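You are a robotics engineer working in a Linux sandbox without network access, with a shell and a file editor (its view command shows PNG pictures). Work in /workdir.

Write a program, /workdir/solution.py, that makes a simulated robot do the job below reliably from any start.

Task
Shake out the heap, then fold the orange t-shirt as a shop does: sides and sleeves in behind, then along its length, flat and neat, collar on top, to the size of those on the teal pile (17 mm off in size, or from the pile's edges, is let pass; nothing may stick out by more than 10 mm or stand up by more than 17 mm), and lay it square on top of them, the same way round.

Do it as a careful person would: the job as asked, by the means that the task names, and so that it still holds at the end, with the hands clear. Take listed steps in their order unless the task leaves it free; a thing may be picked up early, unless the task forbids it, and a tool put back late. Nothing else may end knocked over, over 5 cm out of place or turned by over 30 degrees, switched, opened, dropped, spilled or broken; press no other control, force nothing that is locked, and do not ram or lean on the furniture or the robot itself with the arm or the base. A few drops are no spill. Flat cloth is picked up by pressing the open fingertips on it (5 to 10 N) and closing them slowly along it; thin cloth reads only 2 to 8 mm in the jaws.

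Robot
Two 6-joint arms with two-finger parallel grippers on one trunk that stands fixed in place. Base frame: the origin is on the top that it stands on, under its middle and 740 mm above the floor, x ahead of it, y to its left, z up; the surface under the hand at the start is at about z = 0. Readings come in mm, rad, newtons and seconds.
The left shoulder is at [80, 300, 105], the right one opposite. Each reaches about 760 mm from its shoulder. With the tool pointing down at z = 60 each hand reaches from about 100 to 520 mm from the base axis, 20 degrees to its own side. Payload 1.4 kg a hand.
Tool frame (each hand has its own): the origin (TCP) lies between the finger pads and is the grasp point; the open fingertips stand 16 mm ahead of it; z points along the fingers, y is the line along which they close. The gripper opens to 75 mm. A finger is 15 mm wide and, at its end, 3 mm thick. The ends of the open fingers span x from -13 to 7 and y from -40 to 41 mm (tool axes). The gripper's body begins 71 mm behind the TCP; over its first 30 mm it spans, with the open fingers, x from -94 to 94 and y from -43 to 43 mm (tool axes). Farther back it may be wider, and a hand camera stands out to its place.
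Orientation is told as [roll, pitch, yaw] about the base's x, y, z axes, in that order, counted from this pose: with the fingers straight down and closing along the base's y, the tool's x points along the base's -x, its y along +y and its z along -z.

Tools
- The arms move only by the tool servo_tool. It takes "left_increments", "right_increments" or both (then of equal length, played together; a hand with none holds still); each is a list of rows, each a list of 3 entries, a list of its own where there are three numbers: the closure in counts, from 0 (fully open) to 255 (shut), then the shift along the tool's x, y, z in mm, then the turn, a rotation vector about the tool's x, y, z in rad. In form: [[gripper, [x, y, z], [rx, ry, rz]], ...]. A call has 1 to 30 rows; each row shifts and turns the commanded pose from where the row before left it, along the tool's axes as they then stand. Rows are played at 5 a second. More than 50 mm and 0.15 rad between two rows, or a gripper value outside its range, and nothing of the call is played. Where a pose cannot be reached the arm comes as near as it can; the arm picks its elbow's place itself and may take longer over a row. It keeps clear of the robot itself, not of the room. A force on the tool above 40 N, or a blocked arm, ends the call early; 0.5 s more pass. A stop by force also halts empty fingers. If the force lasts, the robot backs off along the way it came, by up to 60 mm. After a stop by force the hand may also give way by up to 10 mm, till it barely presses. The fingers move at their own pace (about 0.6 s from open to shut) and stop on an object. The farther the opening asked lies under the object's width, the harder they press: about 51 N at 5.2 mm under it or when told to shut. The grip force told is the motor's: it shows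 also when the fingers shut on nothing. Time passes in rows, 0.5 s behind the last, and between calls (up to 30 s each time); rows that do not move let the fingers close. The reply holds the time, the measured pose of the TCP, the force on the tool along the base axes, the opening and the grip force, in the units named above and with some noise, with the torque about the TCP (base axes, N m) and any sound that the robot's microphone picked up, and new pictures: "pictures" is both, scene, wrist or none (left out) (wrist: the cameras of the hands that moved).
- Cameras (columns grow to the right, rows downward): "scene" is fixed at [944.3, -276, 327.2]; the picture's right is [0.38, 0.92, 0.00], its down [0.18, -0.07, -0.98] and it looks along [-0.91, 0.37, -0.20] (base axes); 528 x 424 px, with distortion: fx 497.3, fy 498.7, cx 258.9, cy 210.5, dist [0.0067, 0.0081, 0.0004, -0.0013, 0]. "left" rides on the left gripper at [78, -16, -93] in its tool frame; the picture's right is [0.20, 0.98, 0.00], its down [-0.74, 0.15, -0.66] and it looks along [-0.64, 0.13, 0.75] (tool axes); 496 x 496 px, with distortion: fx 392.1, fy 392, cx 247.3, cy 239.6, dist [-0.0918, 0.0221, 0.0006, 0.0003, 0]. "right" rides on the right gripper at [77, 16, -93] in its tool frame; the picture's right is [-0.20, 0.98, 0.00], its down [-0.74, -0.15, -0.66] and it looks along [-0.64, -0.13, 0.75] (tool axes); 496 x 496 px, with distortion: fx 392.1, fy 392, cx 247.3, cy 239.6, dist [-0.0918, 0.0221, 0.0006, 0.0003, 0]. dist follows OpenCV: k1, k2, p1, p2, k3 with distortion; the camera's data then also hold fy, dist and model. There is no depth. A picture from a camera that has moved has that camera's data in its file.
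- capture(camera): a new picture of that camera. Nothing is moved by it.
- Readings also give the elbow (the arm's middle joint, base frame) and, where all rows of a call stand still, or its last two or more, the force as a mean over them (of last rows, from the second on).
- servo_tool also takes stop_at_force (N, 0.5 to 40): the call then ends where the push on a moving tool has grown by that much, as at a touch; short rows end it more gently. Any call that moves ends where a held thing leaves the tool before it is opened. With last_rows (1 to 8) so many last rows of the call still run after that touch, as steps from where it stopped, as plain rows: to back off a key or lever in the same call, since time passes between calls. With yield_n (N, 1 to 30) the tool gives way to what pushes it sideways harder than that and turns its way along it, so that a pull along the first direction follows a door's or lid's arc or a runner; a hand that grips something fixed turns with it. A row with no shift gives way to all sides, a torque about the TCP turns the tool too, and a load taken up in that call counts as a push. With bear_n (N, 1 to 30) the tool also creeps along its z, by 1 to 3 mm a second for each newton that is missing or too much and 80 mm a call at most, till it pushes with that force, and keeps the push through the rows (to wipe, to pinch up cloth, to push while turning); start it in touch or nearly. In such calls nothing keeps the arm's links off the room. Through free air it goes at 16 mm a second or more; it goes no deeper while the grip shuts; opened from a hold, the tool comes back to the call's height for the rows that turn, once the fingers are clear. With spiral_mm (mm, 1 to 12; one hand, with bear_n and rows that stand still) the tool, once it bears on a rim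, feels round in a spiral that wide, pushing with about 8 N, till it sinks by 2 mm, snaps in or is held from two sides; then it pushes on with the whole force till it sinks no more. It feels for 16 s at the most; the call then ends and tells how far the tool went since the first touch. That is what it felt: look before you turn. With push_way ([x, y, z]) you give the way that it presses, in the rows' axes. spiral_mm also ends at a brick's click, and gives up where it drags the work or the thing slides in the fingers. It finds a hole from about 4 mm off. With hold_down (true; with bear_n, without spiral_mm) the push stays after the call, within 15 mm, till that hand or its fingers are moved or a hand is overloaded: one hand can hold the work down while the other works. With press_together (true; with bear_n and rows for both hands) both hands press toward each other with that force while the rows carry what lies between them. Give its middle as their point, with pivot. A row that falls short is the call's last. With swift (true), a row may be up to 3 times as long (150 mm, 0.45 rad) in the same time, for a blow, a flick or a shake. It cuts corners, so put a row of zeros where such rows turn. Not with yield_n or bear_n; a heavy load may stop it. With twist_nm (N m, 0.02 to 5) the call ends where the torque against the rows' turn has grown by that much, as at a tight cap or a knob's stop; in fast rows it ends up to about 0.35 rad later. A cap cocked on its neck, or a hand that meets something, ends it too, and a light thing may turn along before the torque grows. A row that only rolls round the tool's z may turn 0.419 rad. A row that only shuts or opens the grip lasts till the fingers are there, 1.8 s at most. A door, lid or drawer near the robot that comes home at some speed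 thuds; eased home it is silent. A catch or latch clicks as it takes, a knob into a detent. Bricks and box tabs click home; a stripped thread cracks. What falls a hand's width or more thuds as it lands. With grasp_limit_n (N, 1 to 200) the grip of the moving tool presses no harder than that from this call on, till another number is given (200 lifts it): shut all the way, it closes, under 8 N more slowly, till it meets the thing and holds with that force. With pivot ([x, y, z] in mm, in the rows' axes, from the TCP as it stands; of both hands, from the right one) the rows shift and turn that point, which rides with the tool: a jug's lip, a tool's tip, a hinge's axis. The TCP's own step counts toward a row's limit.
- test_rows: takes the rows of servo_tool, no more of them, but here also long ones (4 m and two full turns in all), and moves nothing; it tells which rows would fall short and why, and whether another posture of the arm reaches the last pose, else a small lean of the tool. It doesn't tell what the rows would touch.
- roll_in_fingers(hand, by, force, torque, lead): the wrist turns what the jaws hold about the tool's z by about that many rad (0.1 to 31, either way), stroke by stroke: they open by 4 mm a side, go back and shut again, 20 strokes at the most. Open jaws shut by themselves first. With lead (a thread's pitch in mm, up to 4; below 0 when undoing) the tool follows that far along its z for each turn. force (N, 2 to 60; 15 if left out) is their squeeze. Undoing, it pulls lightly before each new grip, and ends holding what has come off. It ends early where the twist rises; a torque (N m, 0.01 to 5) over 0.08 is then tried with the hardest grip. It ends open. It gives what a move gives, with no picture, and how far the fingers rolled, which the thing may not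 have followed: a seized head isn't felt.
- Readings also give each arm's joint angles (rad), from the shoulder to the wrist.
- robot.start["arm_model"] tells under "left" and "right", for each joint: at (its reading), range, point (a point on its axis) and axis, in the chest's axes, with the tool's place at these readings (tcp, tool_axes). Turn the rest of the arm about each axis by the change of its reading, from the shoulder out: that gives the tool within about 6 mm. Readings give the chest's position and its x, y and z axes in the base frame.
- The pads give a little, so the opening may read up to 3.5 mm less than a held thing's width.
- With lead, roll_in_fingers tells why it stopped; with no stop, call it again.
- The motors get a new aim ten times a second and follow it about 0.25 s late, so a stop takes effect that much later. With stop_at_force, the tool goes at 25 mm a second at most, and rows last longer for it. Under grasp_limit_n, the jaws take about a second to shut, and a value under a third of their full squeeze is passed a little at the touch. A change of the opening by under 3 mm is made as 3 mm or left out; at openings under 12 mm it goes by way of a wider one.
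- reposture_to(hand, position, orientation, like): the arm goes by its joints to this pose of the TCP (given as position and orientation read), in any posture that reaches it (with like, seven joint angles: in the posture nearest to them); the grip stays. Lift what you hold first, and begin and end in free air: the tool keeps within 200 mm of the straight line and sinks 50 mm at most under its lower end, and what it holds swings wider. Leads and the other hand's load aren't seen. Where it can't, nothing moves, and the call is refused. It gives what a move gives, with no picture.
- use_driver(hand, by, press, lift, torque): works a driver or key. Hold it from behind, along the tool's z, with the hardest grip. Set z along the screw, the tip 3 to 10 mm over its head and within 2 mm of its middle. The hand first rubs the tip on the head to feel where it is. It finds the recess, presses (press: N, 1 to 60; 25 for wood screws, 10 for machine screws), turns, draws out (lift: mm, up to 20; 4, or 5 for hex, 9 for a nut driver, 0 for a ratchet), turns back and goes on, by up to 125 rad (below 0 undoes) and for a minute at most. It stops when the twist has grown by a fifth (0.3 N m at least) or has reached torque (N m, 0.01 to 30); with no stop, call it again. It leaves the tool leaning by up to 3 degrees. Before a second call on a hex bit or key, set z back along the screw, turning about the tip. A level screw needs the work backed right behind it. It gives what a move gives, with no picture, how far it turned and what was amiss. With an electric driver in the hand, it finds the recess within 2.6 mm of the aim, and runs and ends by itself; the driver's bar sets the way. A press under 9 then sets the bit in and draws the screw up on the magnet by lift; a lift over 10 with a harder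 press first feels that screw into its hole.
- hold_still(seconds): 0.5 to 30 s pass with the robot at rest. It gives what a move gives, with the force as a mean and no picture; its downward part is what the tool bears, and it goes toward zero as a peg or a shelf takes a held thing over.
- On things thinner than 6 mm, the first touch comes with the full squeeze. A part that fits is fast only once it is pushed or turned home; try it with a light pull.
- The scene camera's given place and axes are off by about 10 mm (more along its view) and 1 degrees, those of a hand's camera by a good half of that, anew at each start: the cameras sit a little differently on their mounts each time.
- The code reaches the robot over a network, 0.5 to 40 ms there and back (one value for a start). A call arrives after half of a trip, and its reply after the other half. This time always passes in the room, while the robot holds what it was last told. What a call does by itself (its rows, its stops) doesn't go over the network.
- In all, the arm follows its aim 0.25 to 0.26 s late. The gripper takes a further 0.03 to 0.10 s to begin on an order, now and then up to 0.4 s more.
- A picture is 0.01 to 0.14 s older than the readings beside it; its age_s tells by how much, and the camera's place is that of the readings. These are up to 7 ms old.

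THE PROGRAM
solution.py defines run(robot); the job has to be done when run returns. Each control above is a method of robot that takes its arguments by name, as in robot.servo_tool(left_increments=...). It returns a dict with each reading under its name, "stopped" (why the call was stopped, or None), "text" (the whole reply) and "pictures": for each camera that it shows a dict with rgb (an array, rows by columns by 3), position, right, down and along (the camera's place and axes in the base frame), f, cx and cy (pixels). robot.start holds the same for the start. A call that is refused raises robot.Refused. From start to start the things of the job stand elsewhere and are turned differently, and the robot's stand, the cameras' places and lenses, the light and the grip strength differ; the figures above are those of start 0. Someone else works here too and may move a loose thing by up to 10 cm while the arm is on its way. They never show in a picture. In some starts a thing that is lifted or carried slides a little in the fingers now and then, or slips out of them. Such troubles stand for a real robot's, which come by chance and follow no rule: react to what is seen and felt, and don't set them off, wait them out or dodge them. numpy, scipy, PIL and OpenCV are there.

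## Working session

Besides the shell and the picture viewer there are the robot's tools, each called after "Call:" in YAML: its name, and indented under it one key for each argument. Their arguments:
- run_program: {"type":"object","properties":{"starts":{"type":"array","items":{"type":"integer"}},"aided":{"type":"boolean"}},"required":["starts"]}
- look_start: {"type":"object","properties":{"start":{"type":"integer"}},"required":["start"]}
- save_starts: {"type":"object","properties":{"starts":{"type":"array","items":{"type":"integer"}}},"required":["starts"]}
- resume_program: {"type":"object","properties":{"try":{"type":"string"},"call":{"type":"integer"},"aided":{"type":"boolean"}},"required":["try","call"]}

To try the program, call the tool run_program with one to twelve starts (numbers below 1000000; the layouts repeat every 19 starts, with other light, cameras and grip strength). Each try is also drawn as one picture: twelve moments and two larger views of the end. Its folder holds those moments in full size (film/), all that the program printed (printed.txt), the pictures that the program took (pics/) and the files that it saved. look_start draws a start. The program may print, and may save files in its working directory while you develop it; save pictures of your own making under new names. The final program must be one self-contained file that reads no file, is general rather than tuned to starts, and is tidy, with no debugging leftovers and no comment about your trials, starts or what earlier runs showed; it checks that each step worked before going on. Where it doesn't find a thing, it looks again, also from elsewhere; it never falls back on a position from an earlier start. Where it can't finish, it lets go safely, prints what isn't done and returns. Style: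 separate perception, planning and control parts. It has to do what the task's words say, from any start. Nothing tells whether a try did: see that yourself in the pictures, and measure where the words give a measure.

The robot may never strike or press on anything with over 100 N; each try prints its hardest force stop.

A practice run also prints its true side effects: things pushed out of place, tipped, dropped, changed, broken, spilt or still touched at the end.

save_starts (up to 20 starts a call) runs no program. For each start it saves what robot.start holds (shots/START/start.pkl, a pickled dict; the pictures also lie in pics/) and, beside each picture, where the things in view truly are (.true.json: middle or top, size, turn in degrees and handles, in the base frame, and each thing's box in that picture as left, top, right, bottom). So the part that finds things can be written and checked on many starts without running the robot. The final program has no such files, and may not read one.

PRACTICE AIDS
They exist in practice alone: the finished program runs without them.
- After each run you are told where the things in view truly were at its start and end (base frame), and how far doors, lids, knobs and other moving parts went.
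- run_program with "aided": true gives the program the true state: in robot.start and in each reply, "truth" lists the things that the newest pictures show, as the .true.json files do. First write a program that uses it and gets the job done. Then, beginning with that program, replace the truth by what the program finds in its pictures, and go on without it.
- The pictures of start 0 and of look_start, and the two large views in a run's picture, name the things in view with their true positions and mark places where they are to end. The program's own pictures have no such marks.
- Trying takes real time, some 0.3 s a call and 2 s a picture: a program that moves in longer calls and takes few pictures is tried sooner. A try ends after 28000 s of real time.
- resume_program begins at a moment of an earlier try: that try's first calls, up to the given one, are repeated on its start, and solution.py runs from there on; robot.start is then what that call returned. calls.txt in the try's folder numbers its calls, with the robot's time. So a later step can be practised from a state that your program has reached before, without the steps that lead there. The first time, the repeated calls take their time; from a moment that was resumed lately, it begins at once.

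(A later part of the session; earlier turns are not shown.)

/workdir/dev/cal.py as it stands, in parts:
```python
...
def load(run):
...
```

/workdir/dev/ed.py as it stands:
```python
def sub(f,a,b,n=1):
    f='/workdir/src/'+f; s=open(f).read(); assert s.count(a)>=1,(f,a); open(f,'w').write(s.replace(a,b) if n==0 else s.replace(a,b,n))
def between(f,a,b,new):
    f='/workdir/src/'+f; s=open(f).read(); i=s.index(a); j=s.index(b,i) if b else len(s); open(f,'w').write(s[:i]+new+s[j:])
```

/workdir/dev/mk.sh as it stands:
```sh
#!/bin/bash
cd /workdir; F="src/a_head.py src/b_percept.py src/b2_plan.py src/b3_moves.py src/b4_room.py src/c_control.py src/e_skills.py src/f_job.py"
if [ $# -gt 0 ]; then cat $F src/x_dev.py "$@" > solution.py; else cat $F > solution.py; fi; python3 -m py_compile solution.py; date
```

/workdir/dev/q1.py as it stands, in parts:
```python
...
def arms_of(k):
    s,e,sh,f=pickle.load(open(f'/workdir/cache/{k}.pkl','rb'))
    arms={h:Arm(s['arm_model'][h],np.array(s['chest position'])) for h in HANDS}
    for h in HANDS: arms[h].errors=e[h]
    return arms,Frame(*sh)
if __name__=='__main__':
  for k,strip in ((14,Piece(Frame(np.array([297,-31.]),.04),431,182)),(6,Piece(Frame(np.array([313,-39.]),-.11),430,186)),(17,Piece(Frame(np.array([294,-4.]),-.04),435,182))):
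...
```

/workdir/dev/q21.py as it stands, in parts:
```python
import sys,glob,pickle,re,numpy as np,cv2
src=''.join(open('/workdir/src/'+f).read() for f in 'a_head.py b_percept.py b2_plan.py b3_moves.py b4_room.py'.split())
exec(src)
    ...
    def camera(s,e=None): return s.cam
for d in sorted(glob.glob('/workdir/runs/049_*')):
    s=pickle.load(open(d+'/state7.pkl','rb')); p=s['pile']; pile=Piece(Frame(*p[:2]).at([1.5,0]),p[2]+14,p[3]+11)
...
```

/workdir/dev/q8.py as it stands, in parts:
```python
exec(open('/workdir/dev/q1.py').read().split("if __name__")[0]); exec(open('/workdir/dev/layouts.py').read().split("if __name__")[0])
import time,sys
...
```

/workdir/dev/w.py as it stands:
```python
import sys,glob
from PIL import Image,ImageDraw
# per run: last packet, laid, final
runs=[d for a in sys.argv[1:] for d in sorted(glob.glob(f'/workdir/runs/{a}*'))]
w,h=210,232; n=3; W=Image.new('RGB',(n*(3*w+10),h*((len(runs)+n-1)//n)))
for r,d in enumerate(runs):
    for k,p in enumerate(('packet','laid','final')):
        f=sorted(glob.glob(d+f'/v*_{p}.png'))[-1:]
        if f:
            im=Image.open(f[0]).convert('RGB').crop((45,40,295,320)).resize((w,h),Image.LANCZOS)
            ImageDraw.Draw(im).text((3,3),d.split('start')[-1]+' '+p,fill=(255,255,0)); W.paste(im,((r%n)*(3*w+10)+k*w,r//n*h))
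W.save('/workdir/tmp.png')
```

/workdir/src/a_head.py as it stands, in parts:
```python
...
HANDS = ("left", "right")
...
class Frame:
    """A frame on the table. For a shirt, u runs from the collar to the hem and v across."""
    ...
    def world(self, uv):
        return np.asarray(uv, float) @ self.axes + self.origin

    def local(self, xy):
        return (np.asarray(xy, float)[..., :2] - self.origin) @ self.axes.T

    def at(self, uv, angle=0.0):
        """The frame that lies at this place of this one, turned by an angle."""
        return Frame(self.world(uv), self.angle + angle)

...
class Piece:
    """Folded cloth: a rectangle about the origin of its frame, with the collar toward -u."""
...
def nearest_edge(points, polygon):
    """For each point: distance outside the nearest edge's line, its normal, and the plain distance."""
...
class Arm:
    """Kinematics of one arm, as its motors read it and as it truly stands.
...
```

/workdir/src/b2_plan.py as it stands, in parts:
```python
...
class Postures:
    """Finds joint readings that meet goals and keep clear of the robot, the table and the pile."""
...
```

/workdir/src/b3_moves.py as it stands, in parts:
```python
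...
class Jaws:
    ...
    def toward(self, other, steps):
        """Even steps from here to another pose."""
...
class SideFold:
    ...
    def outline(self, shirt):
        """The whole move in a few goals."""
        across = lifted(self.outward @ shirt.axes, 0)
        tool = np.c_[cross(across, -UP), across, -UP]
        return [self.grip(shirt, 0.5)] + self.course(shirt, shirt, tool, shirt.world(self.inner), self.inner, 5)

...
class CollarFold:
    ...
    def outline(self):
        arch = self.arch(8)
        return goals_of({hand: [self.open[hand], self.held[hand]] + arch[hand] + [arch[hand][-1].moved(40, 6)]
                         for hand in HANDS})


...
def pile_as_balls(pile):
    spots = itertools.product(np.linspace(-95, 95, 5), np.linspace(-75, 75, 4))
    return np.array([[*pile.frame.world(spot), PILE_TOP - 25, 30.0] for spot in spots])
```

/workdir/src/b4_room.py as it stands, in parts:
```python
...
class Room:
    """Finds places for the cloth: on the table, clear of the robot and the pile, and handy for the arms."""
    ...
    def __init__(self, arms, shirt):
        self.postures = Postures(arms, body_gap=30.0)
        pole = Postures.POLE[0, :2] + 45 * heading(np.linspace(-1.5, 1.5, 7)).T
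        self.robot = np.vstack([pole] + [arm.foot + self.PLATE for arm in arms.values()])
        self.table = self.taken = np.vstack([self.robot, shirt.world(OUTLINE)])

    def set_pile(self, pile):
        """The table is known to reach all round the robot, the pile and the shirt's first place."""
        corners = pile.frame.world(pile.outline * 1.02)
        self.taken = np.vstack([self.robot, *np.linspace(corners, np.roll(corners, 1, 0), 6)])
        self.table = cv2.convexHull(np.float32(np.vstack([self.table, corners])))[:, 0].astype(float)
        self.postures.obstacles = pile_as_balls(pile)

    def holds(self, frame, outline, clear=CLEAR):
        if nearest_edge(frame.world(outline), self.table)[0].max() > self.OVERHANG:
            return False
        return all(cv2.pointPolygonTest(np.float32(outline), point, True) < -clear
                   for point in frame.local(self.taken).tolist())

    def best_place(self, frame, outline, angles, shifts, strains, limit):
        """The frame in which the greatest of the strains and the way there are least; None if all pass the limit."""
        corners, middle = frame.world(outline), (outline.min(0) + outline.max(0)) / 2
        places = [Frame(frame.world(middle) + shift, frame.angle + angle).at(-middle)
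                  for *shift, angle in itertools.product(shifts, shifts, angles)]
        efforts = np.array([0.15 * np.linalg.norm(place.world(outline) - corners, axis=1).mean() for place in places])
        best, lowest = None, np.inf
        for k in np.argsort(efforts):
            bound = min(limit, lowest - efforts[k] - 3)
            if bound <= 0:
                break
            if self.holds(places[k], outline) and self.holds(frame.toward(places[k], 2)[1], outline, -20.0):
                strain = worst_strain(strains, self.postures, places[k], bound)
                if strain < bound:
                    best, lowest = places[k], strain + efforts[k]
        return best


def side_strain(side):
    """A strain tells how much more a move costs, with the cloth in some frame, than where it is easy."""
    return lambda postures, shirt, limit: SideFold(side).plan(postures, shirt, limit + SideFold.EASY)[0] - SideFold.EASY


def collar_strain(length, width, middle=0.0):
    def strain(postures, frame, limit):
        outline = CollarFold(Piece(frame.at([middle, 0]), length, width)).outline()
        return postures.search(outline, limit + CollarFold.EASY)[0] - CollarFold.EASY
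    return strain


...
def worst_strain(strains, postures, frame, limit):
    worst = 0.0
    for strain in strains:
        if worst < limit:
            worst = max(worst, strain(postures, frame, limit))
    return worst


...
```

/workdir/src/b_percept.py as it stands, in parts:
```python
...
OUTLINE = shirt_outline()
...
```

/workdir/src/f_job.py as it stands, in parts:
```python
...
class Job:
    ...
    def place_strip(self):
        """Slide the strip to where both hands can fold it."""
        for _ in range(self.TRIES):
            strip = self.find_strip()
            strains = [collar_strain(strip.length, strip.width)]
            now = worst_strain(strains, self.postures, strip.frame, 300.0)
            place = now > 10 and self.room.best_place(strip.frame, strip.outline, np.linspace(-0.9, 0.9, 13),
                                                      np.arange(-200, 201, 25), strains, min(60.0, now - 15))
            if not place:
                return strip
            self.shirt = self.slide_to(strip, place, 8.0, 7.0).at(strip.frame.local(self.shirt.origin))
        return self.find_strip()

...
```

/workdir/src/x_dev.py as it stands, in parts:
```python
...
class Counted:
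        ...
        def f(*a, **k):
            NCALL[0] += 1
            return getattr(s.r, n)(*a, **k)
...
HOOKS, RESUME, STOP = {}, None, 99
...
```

```bash
cd /workdir; cat > dev/q23.py <<'E'
import sys,glob,re,pickle,numpy as np
for d in [d for a in sys.argv[1:] for d in sorted(glob.glob(f'/workdir/runs/{a}*'))]:
    L=open(d+'/log.txt').read().replace('np.float64','')
    rows=re.findall(r'move<(?:descend<nip|nip|glide<nip)\S* +t=\S+ real=\S+ (\w) aim\[(.*?)\] off\[(.*?)\] z\[(.*?)\] F\[(.*?)\] e=\S+ w=(\S+)',L)
    n=int(__import__('os').environ.get('N',4))*2
    for k in range(0,len(rows)-n+1,n):
        s=''
        for j in (0,1):
            R=rows[k+j:k+n:2]; s+=' | '+R[0][0]
            for h,a,o,z,F,w in R[:-1]:
                a,o,z,F=(np.array(x.split(),float) for x in(a,o,z,F))
                s+=' low%5.1f(%4.1f)F%4.1f'%(a[2]+o[2]-float(w)/2*np.sqrt(1-(z[2]/100)**2),o[2],F[2])
            s+=' w=%s'%R[-1][5]
        print('%-12s'%d[14:],s)
E
python3 dev/q23.py 049 046 040
```

```text
049_start1    | l low 19.0( 3.9)F 0.6 low  2.4( 3.4)F 2.7 low  5.2( 0.7)F 1.2 w=3.7 | r low 21.1( 3.0)F 0.8 low  5.9( 2.7)F 0.7 low  9.6( 2.5)F 1.3 w=2.7
049_start22   | l low 19.8( 6.9)F 0.2 low  3.7( 8.5)F 0.0 low  7.2( 5.9)F 1.0 w=3.2 | r low 17.0( 2.3)F 0.0 low  2.3( 2.3)F 2.0 low  8.3( 1.7)F 1.8 w=3.8
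049_start23   | l low 16.3( 1.2)F 0.6 low  1.4( 2.2)F 5.3 low  6.0( 1.0)F 0.8 w=3.2 | r low 18.1( 1.6)F 0.1 low  3.3( 1.6)F 1.0 low  9.5( 3.3)F 0.6 w=3.2
049_start31   | l low 18.0( 1.9)F-0.1 low  2.9( 2.6)F-0.4 low  8.7( 3.6)F 2.1 w=3.0 | r low 17.5( 2.7)F 0.3 low  2.6( 3.9)F 7.2 low  5.7( 1.8)F 1.1 w=4.9
049_start35   | l low 17.6( 6.8)F 1.0 low  3.2(10.3)F 0.3 low 10.3( 9.6)F 0.7 w=2.9 | r low 16.1( 1.4)F 1.5 low  3.9( 4.3)F 4.5 low  8.1( 1.3)F 1.9 w=2.8
049_start37   | l low 17.4( 5.8)F 1.5 low  2.3( 8.8)F 2.4 low  7.1( 6.1)F 1.5 w=2.7 | r low 15.1( 0.4)F-0.9 low  3.1( 3.0)F 3.6 low  6.4(-1.1)F 0.2 w=0.0
049_start37   | l low 20.5( 9.0)F 0.0 low  3.5( 9.9)F 1.6 low  8.8( 7.6)F 0.9 w=1.9 | r low 19.3( 4.2)F 0.6 low  3.8( 3.7)F 1.2 low  7.0(-0.1)F-0.3 w=1.9
049_start43   | l low 17.3( 1.9)F 0.1 low  3.4( 3.8)F 6.3 low  8.0( 3.1)F 1.6 w=3.8 | r low 19.3( 4.1)F 0.3 low  2.3( 3.0)F 0.9 low  6.2( 1.0)F 1.1 w=3.1
049_start48   | l low 18.0( 3.4)F 0.6 low  2.2( 3.7)F 5.9 low  6.6( 2.0)F 0.9 w=3.0 | r low 20.5( 2.5)F 0.3 low  4.8( 2.1)F-0.1 low  8.8( 2.5)F 1.4 w=3.0
049_start49   | l low 17.3( 2.2)F 0.6 low  2.2( 3.2)F 4.5 low  5.8( 1.1)F 1.6 w=2.9 | r low 19.1( 1.6)F-0.6 low  4.9( 2.6)F 0.0 low 10.5( 4.1)F 1.0 w=2.7
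049_start56   | l low 21.4( 7.8)F 0.2 low 11.6(13.8)F 1.8 low  8.4( 4.2)F 1.5 w=0.0 | r low 16.8( 0.2)F 0.5 low  2.2( 1.4)F 3.2 low  8.6( 3.5)F 1.6 w=3.4
049_start56   | l low 21.4( 8.1)F 0.7 low 11.7(14.3)F 3.3 low  7.2( 3.1)F 1.0 w=0.0 | r low 18.0( 1.3)F-0.1 low  2.6( 1.9)F 0.6 low  7.4( 0.8)F 2.0 w=3.6
049_start56   | l low 20.6( 7.3)F-0.1 low 10.1(11.9)F 1.3 low 10.8( 7.0)F-0.1 w=1.8 | r low 18.0( 1.4)F 0.4 low  2.8( 1.9)F 1.2 low  8.4( 3.2)F-0.1 w=3.9
049_start7    | l low 19.8( 2.3)F 1.7 low  4.7( 3.0)F 0.4 low  9.2( 3.0)F 1.5 w=3.5 | r low 18.0( 3.3)F 0.7 low  1.4( 2.6)F 0.6 low  7.8( 2.9)F 1.4 w=3.1
049_start8    | l low 18.0( 1.9)F-0.8 low  2.4( 2.1)F 2.2 low  7.0( 2.0)F 0.7 w=3.5 | r low 18.5( 3.7)F 1.2 low  3.2( 4.1)F 7.4 low  6.2( 1.6)F 1.3 w=4.4
046_start22   | l low 13.0( 1.4)F-0.4 low  0.7( 7.3)F-0.1 low  6.7( 6.0)F 0.9 w=3.0 | r low 17.0( 2.3)F 0.4 low  2.1( 2.2)F 1.3 low  8.6( 2.0)F 2.0 w=1.9
046_start23   | l low 17.4( 2.3)F 0.6 low  2.1( 2.9)F 4.5 low  6.9( 1.8)F 1.8 w=3.1 | r low 17.2( 0.6)F 0.1 low  4.0( 2.7)F 3.4 low  8.0( 1.8)F 1.3 w=3.1
046_start31   | l low 20.0( 2.6)F 0.1 low  3.7( 1.8)F 0.2 low  7.9( 2.0)F 1.9 w=3.0 | r low 16.8( 2.3)F-0.2 low  2.8( 4.5)F 7.9 low  7.0( 2.6)F 1.1 w=2.7
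046_start35   | l low 16.0( 5.2)F 0.4 low  3.7(11.6)F 0.0 low 10.3(10.0)F 2.0 w=2.8 | r low 16.2( 1.3)F-0.1 low  4.1( 4.2)F 3.5 low  9.2( 2.6)F 2.5 w=2.5
046_start43   | l low 15.8(-0.0)F-0.2 low  3.3( 3.2)F 0.6 low  8.0( 2.8)F 2.6 w=3.1 | r low 17.1( 2.0)F 0.4 low  1.8( 2.5)F 0.5 low  3.4(-1.6)F 0.6 w=3.5
046_start48   | l low 15.8( 1.3)F 0.3 low  2.7( 4.0)F 3.0 low  5.8( 1.2)F 0.6 w=3.4 | r low 19.9( 1.9)F 0.2 low  4.2( 1.5)F 1.1 low  7.8( 1.5)F 1.5 w=3.4
046_start52   | l low 18.5( 3.4)F-0.1 low  1.2( 2.2)F 2.8 low  8.0( 3.4)F 0.5 w=3.4 | r low 20.7( 3.6)F 0.3 low  3.3( 1.8)F 0.8 low  7.8( 2.2)F 2.3 w=3.1
046_start54   | l low 19.8( 8.0)F 1.1 low  3.4( 9.7)F 0.2 low  8.2( 7.5)F 0.1 w=3.6 | r low 18.4( 3.3)F 0.5 low  4.8( 4.8)F 5.3 low  9.1( 2.6)F 1.4 w=3.7
046_start55   | l low 17.8( 2.6)F 0.7 low  5.3( 6.0)F 5.1 low  9.0( 3.7)F 2.0 w=2.7 | r low 16.6( 0.8)F 0.2 low  5.2( 5.7)F10.8 low  9.3( 4.3)F 1.8 w=3.1
046_start56   | l low 22.2( 8.9)F 1.5 low 15.5(18.3)F 4.3 low 13.3( 9.4)F 1.1 w=0.0 | r low 17.0(-0.5)F 0.2 low  2.4( 0.4)F 0.5 low  7.9( 2.0)F 0.8 w=3.6
046_start56   | l low 21.4( 7.7)F 1.1 low 14.6(18.1)F 4.6 low 11.7( 7.8)F 1.6 w=0.0 | r low 19.5( 0.9)F 0.3 low  3.8( 0.6)F-0.2 low  7.0( 0.9)F 1.1 w=3.6
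046_start56   | l low 20.4( 6.5)F 0.1 low 11.7(14.6)F 4.2 low  7.7( 3.7)F 0.5 w=0.0 | r low 20.6( 2.0)F 0.1 low  5.4( 2.1)F 0.9 low  7.9( 1.6)F 0.8 w=3.6
040_start1    | l low 17.7( 2.6)F 0.5 low  2.3( 3.3)F 4.2 low  5.8( 1.0)F 1.2 w=2.7 | r low 19.1( 2.6)F 0.8 low  3.1( 2.1)F 0.3 low 10.0( 4.1)F 1.4 w=3.1
040_start15   | l low 16.9( 2.2)F 0.6 low  3.3( 4.6)F 8.7 low  6.4( 1.6)F 1.9 w=3.1 | r low 21.0( 3.0)F 0.2 low  4.6( 1.6)F-0.9 low  9.8( 2.8)F 0.7 w=2.7
040_start19   | l low 20.9( 1.7)F 0.7 low  7.0( 3.0)F 0.0 low  9.7( 3.0)F 1.8 w=2.9 | r low 17.5( 3.0)F 0.4 low  3.3( 4.4)F 7.1 low  8.7( 3.8)F 1.7 w=3.1
040_start21   | l low 18.7( 3.6)F 0.3 low  4.3( 5.1)F 4.6 low  7.5( 2.5)F 2.1 w=3.0 | r low 16.3( 0.9)F 0.5 low  2.5( 2.6)F 4.4 low  9.6( 3.9)F 1.3 w=3.0
040_start24   | l low 16.6( 0.8)F 0.4 low  3.9( 3.9)F 6.2 low  8.0( 3.0)F 1.8 w=3.1 | r low 16.9( 1.8)F 1.4 low  1.7( 2.4)F-0.1 low  7.0( 1.8)F 2.0 w=2.9
040_start4    | l low 16.8( 1.7)F 0.3 low  2.3( 3.1)F 2.5 low  6.4( 1.5)F 1.5 w=3.8 | r low 20.8( 4.3)F 0.8 low  5.5( 3.8)F 3.5 low 11.6( 5.3)F 1.4 w=3.2
040_start8    | l low 17.1( 0.6)F-0.8 low  2.1( 1.3)F 1.5 low  6.7( 1.6)F 1.9 w=3.9 | r low 17.7( 2.9)F 2.0 low  2.8( 3.7)F 7.4 low  7.1( 2.4)F 2.4 w=3.5
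040_start9    | l low 18.6( 2.5)F 0.4 low  4.9( 4.4)F 6.9 low  8.0( 2.4)F 1.4 w=3.0 | r low 17.7( 2.6)F 1.2 low  1.9( 2.6)F 3.8 low  6.0( 1.1)F 2.1 w=3.1
```

```bash
cd /workdir; python3 - <<'E'
exec(open('/workdir/dev/ed.py').read())
between('b4_room.py','        self.robot = np.vstack([pole]','def side_strain','''        self.robot = np.vstack([pole] + [arm.foot + self.PLATE for arm in arms.values()])
        self.table, self.pile = np.vstack([self.robot, shirt.world(OUTLINE)]), None

    def set_pile(self, pile):
        """The table is known to reach all round the robot, the pile and the shirt's first place."""
        corners = pile.frame.world(pile.outline * 1.02)
        self.pile = np.vstack(np.linspace(corners, np.roll(corners, 1, 0), 6))
        self.table = cv2.convexHull(np.float32(np.vstack([self.table, corners])))[:, 0].astype(float)
        self.postures.obstacles = pile_as_balls(pile)

    def holds(self, frame, outline, from_robot, from_pile):
        if nearest_edge(frame.world(outline), self.table)[0].max() > self.OVERHANG:
            return False
        return all(cv2.pointPolygonTest(np.float32(outline), point, True) < -clear
                   for points, clear in ((self.robot, from_robot), (self.pile, from_pile))
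                   for point in frame.local(points).tolist())

    def best_place(self, frame, outline, angles, shifts, strains, limit, from_pile=CLEAR):
        """The frame in which the greatest of the strains and the way there are least; None if all pass the limit."""
        corners, middle = frame.world(outline), (outline.min(0) + outline.max(0)) / 2
        places = [Frame(frame.world(middle) + shift, frame.angle + angle).at(-middle)
                  for *shift, angle in itertools.product(shifts, shifts, angles)]
        efforts = np.array([0.15 * np.linalg.norm(place.world(outline) - corners, axis=1).mean() for place in places])
        best, lowest = None, np.inf
        for k in np.argsort(efforts):
            bound = min(limit, lowest - efforts[k] - 3)
            if bound <= 0:
                break
            halfway = frame.toward(places[k], 2)[1]
            if self.holds(places[k], outline, self.CLEAR, from_pile) and self.holds(halfway, outline, -20.0, -20.0):
                strain = worst_strain(strains, self.postures, places[k], bound)
                if strain < bound:
                    best, lowest = places[k], strain + efforts[k]
        return best


''')
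sub('f_job.py','''np.arange(-200, 201, 25), strains, min(60.0, now - 15))
            if not place:''','''np.arange(-200, 201, 25), strains, min(60.0, now - 15), 100.0)
            if not place or np.abs(place.world(strip.outline) - strip.frame.world(strip.outline)).max() < 15:''')
sub('f_job.py','"""Slide the strip to where both hands can fold it."""','"""Slide the strip to where both hands can fold it, with room for them beside the pile."""')
E
cat dev/q1.py | head -12; cat > dev/q24.py <<'E'
exec(open('/workdir/dev/q1.py').read().split("if __name__")[0])
import time,glob,pickle,re
for d in sorted(glob.glob('/workdir/runs/049_*')+glob.glob('/workdir/runs/046_start5[24]')):
    s=pickle.load(open(d+'/state4.pkl','rb')); p=s['pile']; pile=Piece(Frame(*p[:2]).at([1.5,0]),p[2]+14,p[3]+11)
    st=s['start']; arms={h:Arm(st['arm_model'][h],np.array(st['chest position'])) for h in HANDS}
    for h in HANDS: arms[h].errors=s['errors'][h]
    P=Postures(arms); P.obstacles=pile_as_balls(pile); room=Room(arms,Frame(*s['shirt'])); room.table=s['table']; room.set_pile(pile)
    m=re.findall(r'R strip \((\S+),(\S+),(\S+)\) (\d+)x(\d+)',open(d+'/log.txt').read())[0]; m=list(map(float,m)); strip=Piece(Frame(np.array(m[:2]),m[2]),*m[3:])
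    out=[]; t=time.time()
    for _ in range(3):
        strains=[collar_strain(strip.length,strip.width)]; now=worst_strain(strains,P,strip.frame,300.)
        out.append((strip.frame.origin.round().tolist(),round(strip.frame.angle,2),round(min(now,999))))
        place=now>10 and room.best_place(strip.frame,strip.outline,np.linspace(-.9,.9,13),np.arange(-200,201,25),strains,min(60.,now-15),100.)
        if not place or np.abs(place.world(strip.outline) - strip.frame.world(strip.outline)).max() < 15: break
        strip=replace(strip,frame=place.at([-8,-10],-.02))
    print(d[-7:],out,round(time.time()-t),flush=True)
E
timeout 550 python3 dev/q24.py
```

```text
exec(open('/workdir/dev/load.py').read())
np.set_printoptions(precision=2)
def arms_of(k):
    s,e,sh,f=pickle.load(open(f'/workdir/cache/{k}.pkl','rb'))
    arms={h:Arm(s['arm_model'][h],np.array(s['chest position'])) for h in HANDS}
    for h in HANDS: arms[h].errors=e[h]
    return arms,Frame(*sh)
if __name__=='__main__':
  for k,strip in ((14,Piece(Frame(np.array([297,-31.]),.04),431,182)),(6,Piece(Frame(np.array([313,-39.]),-.11),430,186)),(17,Piece(Frame(np.array([294,-4.]),-.04),435,182))):
    arms,_=arms_of(k); P=Postures(arms)
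    c,q,fl=P.search(CollarFold(strip).outline(),{})
    print(k,c,fl)
start52 [([326.0, -17.0], 0.11, 0)] 0
start54 [([436.0, -320.0], 0.89, 159), ([360.0, -258.0], np.float64(0.57), 52), ([330.0, -270.0], np.float64(0.25), 35)] 142
_start1 [([311.0, -47.0], -0.03, 13)] 0
start22 [([418.0, -348.0], 0.74, 92), ([336.0, -309.0], np.float64(0.12), 71), ([330.0, -295.0], np.float64(0.1), 52)] 120
start23 [([300.0, -31.0], -0.0, 0)] 0
start31 [([297.0, -9.0], -0.15, 0)] 0
start35 [([445.0, -316.0], 1.09, 122), ([343.0, -254.0], np.float64(0.47), 42)] 115
start37 [([459.0, -313.0], 0.93, 79), ([357.0, -226.0], np.float64(0.46), 43)] 123
start43 [([286.0, 12.0], 0.04, 0)] 0
start48 [([304.0, -19.0], 0.17, 5)] 0
start49 [([323.0, -57.0], -0.04, 5)] 0
```

```bash
cd /workdir; cat > dev/e37.py <<'E'

HOOKS[6] = laid_look
E
dev/mk.sh dev/e37.py; sed -n '/^class Carry/,/def best_toes/p' src/b3_moves.py
```

```text
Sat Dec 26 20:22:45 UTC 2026
class Carry:
    """The packet taken by the middle of its sides and carried slack, so that it hangs as a stiff trough."""
    LEAN, OPENING, GAP, BITE, GIVE, DEEPER, PUSH = 1.25, 54.0, 12.0, 22.0, 7.0, 16.0, 1.5
    GRIP_U, SLACK, HEIGHT, HOLD, EASY = -6.0, 20.0, 170.0, 150.0, 25.0
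    LEAD = np.array([8.0, -6.0])            # the packet settles short of where the hands lay it
    SHALLOWER = 0.045                       # an arm gets so much less far under it for each mm of its greater reach
    AHEAD = 34.0                            # its drooping end touches first, so it is laid away from that end
    STRETCH = 3.0                           # by which the cloth and the arm give before a drawn packet follows
    TOES = np.arange(-0.6, 0.85, 0.2)

    def __init__(self, arms, packet, pile, toes, inset=0.0):
        half = min(packet.width, pile.width - 9) / 2 - inset        # its upper half may overhang the lower one
        self.arms, self.gap = arms, self.GAP + packet.width / 2 - half
        self.edge = {hand: Jaws(packet.frame, SIDES[hand], self.GRIP_U - (self.BITE - self.GIVE) * np.tan(toe), half, 1.0,
                                self.LEAN, skew=toe) for hand, toe in toes.items()}
        self.held = {hand: edge.moved(-self.BITE, 22.0) for hand, edge in self.edge.items()}
        left, right = (np.linalg.norm(packet.frame.world([0, side * half]) - arms[hand].foot) for hand, side in SIDES.items())
        place = pile.frame.at(self.LEAD + [0, self.SHALLOWER * (left - right)])
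        self.square = {hand: Jaws(place, SIDES[hand], self.GRIP_U, half - self.BITE, PILE_TOP + 18, 1.2,
                                  toe=toe, care=0.5, hold=self.HOLD) for hand, toe in toes.items()}
        self.laid = self.within_reach(self.square)

    @classmethod
    def best_toes(cls, postures, packet, pile):
```

Call:
run_program:
  starts: [60,73,75,69,67,64,62,59,63,70,74,68]
  aided: true

```text
start 60: the program ran to its end; ended at 736 s after 287 calls; force stops 0; side effects: none; picture: runs/052_start60/film.png
truly, at the start (base frame, mm): orange t-shirt middle [399.0, -358.0, 2.0], its own corners (two of the hem, then the upper outer ends) [[443.0, -76.0, 2.0], [680.0, -310.0, 2.0], [498.0, -617.0, 3.0], [138.0, -262.0, 3.0]], the middle of its top edge [256.0, -502.0, 2.0], 100% lying open; folded teal t-shirt middle [250.0, 57.0, 31.0], turned 132.0 degrees; folded teal t-shirt middle [243.0, 50.0, 10.0], turned 130.0 degrees
truly, at the end (base frame, mm): orange t-shirt middle [259.0, 66.0, 55.0], its own corners (two of the hem, then the upper outer ends) [[243.0, -20.0, 47.0], [167.0, 69.0, 47.0], [263.0, -8.0, 64.0], [255.0, 93.0, 46.0]], the middle of its top edge [179.0, -19.0, 43.0], 27% lying open; folded teal t-shirt middle [250.0, 57.0, 31.0], turned 133.0 degrees; folded teal t-shirt middle [243.0, 50.0, 10.0], turned 130.0 degrees
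The shirt lies on the pile, 228 by 184 mm; its edges are at most 5 mm off the pile's.

start 73: the program ran to its end; ended at 807 s after 314 calls; force stops 0; side effects: none; picture: runs/052_start73/film.png
truly, at the start (base frame, mm): orange t-shirt middle [463.0, -340.0, 2.0], its own corners (two of the hem, then the upper outer ends) [[446.0, -55.0, 2.0], [727.0, -233.0, 2.0], [614.0, -572.0, 3.0], [188.0, -301.0, 3.0]], the middle of its top edge [354.0, -511.0, 2.0], 100% lying open; folded teal t-shirt middle [219.0, 76.0, 31.0], turned 150.0 degrees; folded teal t-shirt middle [221.0, 60.0, 10.0], turned 147.0 degrees
truly, at the end (base frame, mm): orange t-shirt middle [224.0, 90.0, 54.0], its own corners (two of the hem, then the upper outer ends) [[231.0, 22.0, 43.0], [121.0, 55.0, 43.0], [241.0, 36.0, 66.0], [247.0, 119.0, 50.0]], the middle of its top edge [188.0, -18.0, 43.0], 27% lying open; folded teal t-shirt middle [219.0, 76.0, 31.0], turned 150.0 degrees; folded teal t-shirt middle [221.0, 60.0, 10.0], turned 147.0 degrees
The shirt lies on the pile, 226 by 198 mm; its edges are at most 6 mm off the pile's.

start 75: the program ran to its end; ended at 596 s after 240 calls; force stops 0; side effects: none; picture: runs/052_start75/film.png
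truly, at the start (base frame, mm): orange t-shirt middle [458.0, -324.0, 2.0], its own corners (two of the hem, then the upper outer ends) [[452.0, -39.0, 2.0], [727.0, -227.0, 2.0], [601.0, -562.0, 3.0], [185.0, -276.0, 3.0]], the middle of its top edge [343.0, -491.0, 2.0], 100% lying open; folded teal t-shirt middle [215.0, 96.0, 31.0], turned 131.0 degrees; folded teal t-shirt middle [208.0, 89.0, 10.0], turned 128.0 degrees
truly, at the end (base frame, mm): orange t-shirt middle [227.0, 101.0, 55.0], its own corners (two of the hem, then the upper outer ends) [[218.0, 10.0, 48.0], [136.0, 68.0, 46.0], [215.0, 75.0, 48.0], [233.0, 125.0, 47.0]], the middle of its top edge [157.0, 24.0, 44.0], 26% lying open; folded teal t-shirt middle [215.0, 96.0, 31.0], turned 131.0 degrees; folded teal t-shirt middle [208.0, 89.0, 10.0], turned 128.0 degrees
The shirt lies on the pile, 226 by 189 mm; its edges are at most 5 mm off the pile's.

start 69: the program ran to its end; ended at 481 s after 214 calls; force stops 0; side effects: none; picture: runs/052_start69/film.png
truly, at the start (base frame, mm): orange t-shirt middle [294.0, -8.0, 2.0], its own corners (two of the hem, then the upper outer ends) [[543.0, 131.0, 2.0], [505.0, -200.0, 2.0], [152.0, -246.0, 3.0], [208.0, 255.0, 3.0]], the middle of its top edge [92.0, 14.0, 2.0], 100% lying open; folded teal t-shirt middle [400.0, 511.0, 31.0], turned 73.0 degrees; folded teal t-shirt middle [390.0, 510.0, 10.0], turned 71.0 degrees
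truly, at the end (base frame, mm): orange t-shirt middle [411.0, 499.0, 55.0], its own corners (two of the hem, then the upper outer ends) [[326.0, 474.0, 47.0], [362.0, 581.0, 47.0], [359.0, 460.0, 57.0], [433.0, 534.0, 55.0]], the middle of its top edge [306.0, 548.0, 44.0], 26% lying open; folded teal t-shirt middle [400.0, 511.0, 31.0], turned 73.0 degrees
The shirt lies on the pile, 230 by 194 mm; its edges are at most 5 mm off the pile's.

start 67: the program ran to its end; ended at 557 s after 271 calls; force stops 0; side effects: none; picture: runs/052_start67/film.png
truly, at the start (base frame, mm): orange t-shirt middle [295.0, -71.0, 2.0], its own corners (two of the hem, then the upper outer ends) [[497.0, 131.0, 2.0], [550.0, -198.0, 2.0], [222.0, -339.0, 3.0], [141.0, 159.0, 3.0]], the middle of its top edge [95.0, -104.0, 2.0], 100% lying open; folded teal t-shirt middle [302.0, 387.0, 31.0], turned 63.0 degrees; folded teal t-shirt middle [293.0, 383.0, 10.0], turned 61.0 degrees
truly, at the end (base frame, mm): orange t-shirt middle [308.0, 386.0, 54.0], its own corners (two of the hem, then the upper outer ends) [[208.0, 352.0, 48.0], [246.0, 470.0, 47.0], [255.0, 358.0, 61.0], [315.0, 366.0, 47.0]], the middle of its top edge [203.0, 418.0, 43.0], 27% lying open; folded teal t-shirt middle [302.0, 387.0, 31.0], turned 63.0 degrees; folded teal t-shirt middle [293.0, 383.0, 10.0], turned 61.0 degrees
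The shirt lies on the pile, 228 by 195 mm; its edges are at most 6 mm off the pile's.

start 64: the program ran to its end; ended at 506 s after 220 calls; force stops 0; side effects: none; picture: runs/052_start64/film.png
truly, at the start (base frame, mm): orange t-shirt middle [275.0, 18.0, 2.0], its own corners (two of the hem, then the upper outer ends) [[521.0, 161.0, 2.0], [489.0, -170.0, 2.0], [136.0, -223.0, 3.0], [185.0, 280.0, 3.0]], the middle of its top edge [73.0, 37.0, 2.0], 100% lying open; folded teal t-shirt middle [357.0, 452.0, 31.0], turned 79.0 degrees; folded teal t-shirt middle [347.0, 454.0, 10.0], turned 76.0 degrees
truly, at the end (base frame, mm): orange t-shirt middle [369.0, 442.0, 56.0], its own corners (two of the hem, then the upper outer ends) [[289.0, 397.0, 46.0], [324.0, 520.0, 43.0], [313.0, 395.0, 65.0], [402.0, 447.0, 51.0]], the middle of its top edge [258.0, 458.0, 43.0], 26% lying open; folded teal t-shirt middle [357.0, 452.0, 31.0], turned 79.0 degrees; folded teal t-shirt middle [347.0, 454.0, 10.0], turned 76.0 degrees
The shirt lies on the pile, 220 by 182 mm; its edges are at most 9 mm off the pile's.

start 62: the program ran to its end; ended at 530 s after 241 calls; force stops 1, the hardest at 40 N; side effects: none; picture: runs/052_start62/film.png
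truly, at the start (base frame, mm): orange t-shirt middle [277.0, 8.0, 2.0], its own corners (two of the hem, then the upper outer ends) [[502.0, 183.0, 2.0], [514.0, -150.0, 2.0], [171.0, -249.0, 3.0], [153.0, 256.0, 3.0]], the middle of its top edge [74.0, 0.0, 2.0], 100% lying open; folded teal t-shirt middle [352.0, 366.0, 31.0], turned 92.0 degrees; folded teal t-shirt middle [342.0, 361.0, 10.0], turned 90.0 degrees
truly, at the end (base frame, mm): orange t-shirt middle [362.0, 364.0, 55.0], its own corners (two of the hem, then the upper outer ends) [[309.0, 308.0, 43.0], [283.0, 430.0, 47.0], [322.0, 302.0, 67.0], [364.0, 390.0, 47.0]], the middle of its top edge [273.0, 363.0, 43.0], 25% lying open; folded teal t-shirt middle [352.0, 366.0, 31.0], turned 92.0 degrees; folded teal t-shirt middle [342.0, 361.0, 10.0], turned 90.0 degrees
The shirt lies on the pile, 214 by 189 mm; its edges are at most 11 mm off the pile's.

start 59: the program ran to its end; ended at 461 s after 217 calls; force stops 0; side effects: none; picture: runs/052_start59/film.png
truly, at the start (base frame, mm): orange t-shirt middle [288.0, -26.0, 2.0], its own corners (two of the hem, then the upper outer ends) [[514.0, 147.0, 2.0], [524.0, -186.0, 2.0], [181.0, -282.0, 3.0], [166.0, 223.0, 3.0]], the middle of its top edge [85.0, -32.0, 2.0], 100% lying open; folded teal t-shirt middle [337.0, 416.0, 31.0], turned 76.0 degrees; folded teal t-shirt middle [328.0, 416.0, 10.0], turned 73.0 degrees
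truly, at the end (base frame, mm): orange t-shirt middle [350.0, 407.0, 54.0], its own corners (two of the hem, then the upper outer ends) [[264.0, 364.0, 47.0], [287.0, 479.0, 47.0], [293.0, 366.0, 65.0], [356.0, 416.0, 46.0]], the middle of its top edge [248.0, 444.0, 44.0], 27% lying open; folded teal t-shirt middle [337.0, 416.0, 31.0], turned 76.0 degrees; folded teal t-shirt middle [328.0, 416.0, 10.0], turned 73.0 degrees
The shirt lies on the pile, 228 by 189 mm; its edges are at most 4 mm off the pile's.

start 63: the program ran to its end; ended at 573 s after 263 calls; force stops 0; side effects: none; picture: runs/052_start63/film.png
truly, at the start (base frame, mm): orange t-shirt middle [297.0, -73.0, 2.0], its own corners (two of the hem, then the upper outer ends) [[528.0, 94.0, 2.0], [529.0, -239.0, 2.0], [183.0, -326.0, 3.0], [181.0, 179.0, 3.0]], the middle of its top edge [94.0, -74.0, 2.0], 100% lying open; folded teal t-shirt middle [396.0, 424.0, 31.0], turned 89.0 degrees; folded teal t-shirt middle [386.0, 422.0, 10.0], turned 87.0 degrees
truly, at the end (base frame, mm): orange t-shirt middle [409.0, 420.0, 55.0], its own corners (two of the hem, then the upper outer ends) [[336.0, 363.0, 43.0], [348.0, 492.0, 44.0], [367.0, 381.0, 67.0], [426.0, 407.0, 49.0]], the middle of its top edge [298.0, 428.0, 43.0], 27% lying open; folded teal t-shirt middle [396.0, 424.0, 31.0], turned 89.0 degrees; folded teal t-shirt middle [386.0, 422.0, 10.0], turned 87.0 degrees
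The shirt lies on the pile, 224 by 200 mm; its edges are at most 8 mm off the pile's.

start 70: the program ran to its end; ended at 491 s after 232 calls; force stops 0; side effects: none; picture: runs/052_start70/film.png
truly, at the start (base frame, mm): orange t-shirt middle [304.0, -64.0, 2.0], its own corners (two of the hem, then the upper outer ends) [[549.0, 81.0, 2.0], [520.0, -251.0, 2.0], [167.0, -306.0, 3.0], [212.0, 197.0, 3.0]], the middle of its top edge [102.0, -46.0, 2.0], 100% lying open; folded teal t-shirt middle [292.0, 377.0, 31.0], turned 78.0 degrees; folded teal t-shirt middle [282.0, 378.0, 10.0], turned 75.0 degrees
truly, at the end (base frame, mm): orange t-shirt middle [300.0, 367.0, 53.0], its own corners (two of the hem, then the upper outer ends) [[208.0, 323.0, 47.0], [239.0, 452.0, 47.0], [248.0, 311.0, 59.0], [311.0, 379.0, 46.0]], the middle of its top edge [186.0, 387.0, 43.0], 27% lying open; folded teal t-shirt middle [292.0, 377.0, 31.0], turned 78.0 degrees; folded teal t-shirt middle [282.0, 378.0, 10.0], turned 75.0 degrees
The shirt lies on the pile, 234 by 184 mm; its edges are at most 8 mm off the pile's.

start 74: the program ran to its end; ended at 500 s after 228 calls; force stops 0; side effects: none; picture: runs/052_start74/film.png
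truly, at the start (base frame, mm): orange t-shirt middle [282.0, -1.0, 2.0], its own corners (two of the hem, then the upper outer ends) [[512.0, 167.0, 2.0], [515.0, -165.0, 2.0], [169.0, -254.0, 3.0], [165.0, 250.0, 3.0]], the middle of its top edge [79.0, -3.0, 2.0], 100% lying open; folded teal t-shirt middle [344.0, 417.0, 31.0], turned 72.0 degrees; folded teal t-shirt middle [335.0, 415.0, 10.0], turned 69.0 degrees
truly, at the end (base frame, mm): orange t-shirt middle [359.0, 410.0, 56.0], its own corners (two of the hem, then the upper outer ends) [[275.0, 359.0, 48.0], [321.0, 482.0, 44.0], [313.0, 376.0, 62.0], [381.0, 416.0, 49.0]], the middle of its top edge [255.0, 444.0, 43.0], 26% lying open; folded teal t-shirt middle [344.0, 417.0, 31.0], turned 72.0 degrees; folded teal t-shirt middle [335.0, 415.0, 10.0], turned 69.0 degrees
The shirt lies on the pile, 219 by 192 mm; its edges are at most 10 mm off the pile's.

start 68: the program ran to its end; ended at 519 s after 244 calls; force stops 0; side effects: none; picture: runs/052_start68/film.png
truly, at the start (base frame, mm): orange t-shirt middle [301.0, -87.0, 2.0], its own corners (two of the hem, then the upper outer ends) [[534.0, 78.0, 2.0], [531.0, -255.0, 2.0], [185.0, -338.0, 3.0], [188.0, 166.0, 3.0]], the middle of its top edge [98.0, -86.0, 2.0], 100% lying open; folded teal t-shirt middle [375.0, 354.0, 31.0], turned 110.0 degrees; folded teal t-shirt middle [367.0, 345.0, 10.0], turned 107.0 degrees
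truly, at the end (base frame, mm): orange t-shirt middle [391.0, 357.0, 55.0], its own corners (two of the hem, then the upper outer ends) [[341.0, 278.0, 47.0], [316.0, 404.0, 48.0], [363.0, 294.0, 65.0], [415.0, 351.0, 50.0]], the middle of its top edge [280.0, 327.0, 43.0], 27% lying open; folded teal t-shirt middle [375.0, 354.0, 31.0], turned 110.0 degrees; folded teal t-shirt middle [367.0, 345.0, 10.0], turned 107.0 degrees
The shirt lies on the pile, 230 by 192 mm; its edges are at most 4 mm off the pile's.
```

```bash
cd /workdir; python3 dev/fin.py 052 | sed 's/ c(/c(/g' | cut -c1-330; grep -hE "^R (FAIL|TROUBLE|anchor|  TEAL|  nudge|  nip)" -H runs/052_*/log.txt | sed 's/runs.052_start//; s/.log.txt:R//' | cut -c1-200; python3 dev/w.py 052
```

```text
59 ['223x187'] [0.8, 0.0] [7.6, 7.4] | L [ -6  -4  -1  -2]c(  2  -0) a-0.0 | F [ -0  -0  -1  -0]c(  0   0) a 1.1 | F [ -0  -0   0  -0]c(  0  -0) a 1.1 top ['82.0', '74.0', '73.0'] ['75.', '72.'] []
60 ['227x181'] [0.4, 0.2] [6.2, 8.3] | L [ -4  -6   4  -5]c( -0  -4) a-0.0 | F [ -2  -1   2  -5]c(  0  -4) a-2.7 | F [  0  -1   2  -5]c( -0  -4) a-1.7 | F [  0  -1  -1  -4]c( -0  -1) a-2.1 | F [  0  -1  -1  -4]c( -0  -1) a-0.0 top ['87.0', '75.0', '74.0', '74.0', '73.0'] ['78.', '76.5', '76.5', '76.5'] []
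62 ['226x184'] [0.4, 0.0] [53.8, 53.8] [7.4, 7.8] | L [-13 -10   1   0]c(  1  -0) a-0.0 | F [ -7  -8   1  -1]c( -0  -1) a 0.9 | F [ -7  -8   1  -1]c( -0  -1) a 0.9 top ['86.0', '77.0', '75.0'] ['76.5', '73.5'] []
63 ['222x188'] [0.6, 0.2] [6.1, 8.3] | L [-18  -5   0   7]c(  7   3) a 4.1 | F [ -8  -2   0   4]c(  3   2) a 4.2 | F [ -4  -4   0   7]c(  0   3) a 3.9 | F [ -4  -4   0   6]c(  0   2) a 4.4 | F [ -2  -4   2   8]c( -1   3) a 4.5 top ['92.0', '79.0', '76.0', '76.0', '73.0'] ['76.5', '73.5', '75.', '72.'] []
64 ['224x176'] [0.8, 0.0] [8.0, 8.8] | L [-11 -14  -1  -6]c( -2  -3) a-0.0 | F [ -0 -10   0  -8]c( -4  -4) a-0.0 | F [  1 -10   0  -8]c( -5  -4) a-0.0 top ['89.0', '78.0', '74.0'] ['78.', '73.5'] []
67 ['219x189'] [0.8, -0.4] [8.3, 7.8] | L [  4 -10   9   3]c( -7  -3) a-9.1 | F [  6  -6  10   3]c( -6  -4) a-8.0 | F [  6  -6   8   3]c( -6  -2) a-7.4 | F [  6  -7   6   3]c( -6  -2) a-7.3 | F [  6  -7   3   3]c( -6   0) a-8.1 top ['80.0', '71.0', '74.0', '76.0', '77.0'] ['72.', '73.5', '73.5', '75.'] []
68 ['223x184'] [0.2, 0.4] [6.2, 8.5] | L [ -5   1  -5  14]c(  3  10) a 4.5 | F [ -2   2  -5  11]c(  2   8) a 1.6 | F [ -2   2  -4   6]c(  2   5) a 2.4 top ['91.0', '75.0', '75.0'] ['72.', '72.'] []
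69 ['226x177'] [0.8, 0.0] [7.9, 8.6] | L [ -8  -2   2   3]c(  3   1) a 6.3 | F [ -0   1   2   3]c(  1   1) a 5.0 top ['87.0', '73.0'] ['72.'] []
70 ['226x178'] [0.8, 0.0] [7.3, 8.7] | L [ -0  -4   1  -7]c( -2  -4) a-1.2 | F [  4   1   2  -7]c( -2  -5) a-3.8 top ['82.0', '71.0'] ['72.'] []
73 ['224x182'] [0.0, 0.2] [8.7, 7.8] | L [-10   0  -3  15]c(  6   9) a 1.6 | F [ -4   0  -2  15]c(  2   8) a-0.0 | F [ -2   0   2  10]c(  1   4) a 1.1 | F [ -3  -1   2   6]c(  1   2) a-0.0 | F [ -2  -1   2   8]c(  0   3) a-0.0 top ['84.0', '76.0', '74.0', '74.0', '73.0'] ['78.', '75.', '75.', '75.'] []
74 ['224x180'] [0.8, 0.0] [7.0, 6.6] | L [-16  -5  -2   2]c(  5   2) a 4.6 | F [ -8  -0  -2   2]c(  4   2) a 2.6 | F [-10  -0  -0   4]c(  4   2) a 1.7 | F [-10  -0  -0   4]c(  4   2) a 1.7 top ['93.0', '79.0', '75.0', '74.0'] ['78.', '75.', '73.5'] []
75 ['214x186'] [0.4, 0.0] [7.3, 8.2] | L [ -6  -5  10  -4]c(  1  -8) a-7.1 | F [ -2  -0  12  -4]c(  1  -8) a-6.1 | F [ -2  -0   8  -4]c(  1  -6) a-5.4 | F [ -2  -0   6  -6]c(  1  -6) a-5.9 top ['84.0', '73.0', '73.0', '73.0'] ['72.', '70.5', '73.5'] []
59   nip 123 True [3.2, 2.5]
60   nip 147 True [3.6, 3.4]
62   nip 121 True [3.1, 2.3]
62 FAIL 174 move<scoop<lay_on_pile stopped in row 12 (left hand): the force on the tool passed its limit at 40 N (the readings are from after the stop); the commanded pose is now the measured one []
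62 anchor 176 right {'left'} [-0.3  0.2 -0.5] , 2.88, -0.581, 1.59, -1.553]|right_elbow: [13.0, -351.2, 352.8]|chest position: [-0.1, 0.1, 105.0]|chest axes: [[1.0, 0.0, 0.0], [0.0, 1.0, 0.0], [0.0, 0
62 anchor 178 left set() [-0.   0.2 -0.4]  1.611, 1.393, 1.576, -0.005]|right_elbow: [42.0, -290.9, 366.0]|chest position: [-0.1, 0.1, 105.0]|chest axes: [[1.0, 0.0, 0.0], [0.0, 1.0, 0.0], [0.0, 0.0, 
63   nip 141 True [2.9, 2.9]
63   nudge 243 [-59.  94.] 7 [0, None]
64   nip 121 True [2.5, 3.2]
67   nip 142 True [3.7, 2.5]
67 FAIL 146 travel<park<look_at stopped in row 7 (right hand): the arm was blocked; the commanded pose is now the measured one []
67 anchor 147 right set() [-2.1  1.4  2.2] : [-0.456, -0.093, 0.0, 1.538, 1.351, 1.559, -0.01]|right_elbow: [56.2, -298.0, 368.1]|chest position: [0.0, 0.1, 105.0]|chest axes: [[1.0, 0.0, 0.0], [0.0, 
67   nudge 236 [-54. -95.] 10 [1, 166]
67   nudge 249 [-61. -94.] 8 [0, 228]
67   nudge 262 [-62. -93.] 8 [0, 221]
68   nip 143 True [3.6, 4.1]
68   nudge 235 [-44.  93.] 10 [0, None]
69   nip 125 True [2.9, 2.9]
70   nip 145 True [4.2, 3.1]
73   nip 159 True [2.8, 3.1]
73   nudge 267 [-26.  97.] 12 [0, 0]
73   nudge 286 [-34.  96.] 9 [0, 0]
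74   nip 119 True [3.8, 4.0]
75   nip 126 True [3.2, 1.9]
75   nudge 216 [-37. -94.] 10 [1, 0]
75   nudge 230 [-30. -92.] 7 [1, 0]
```

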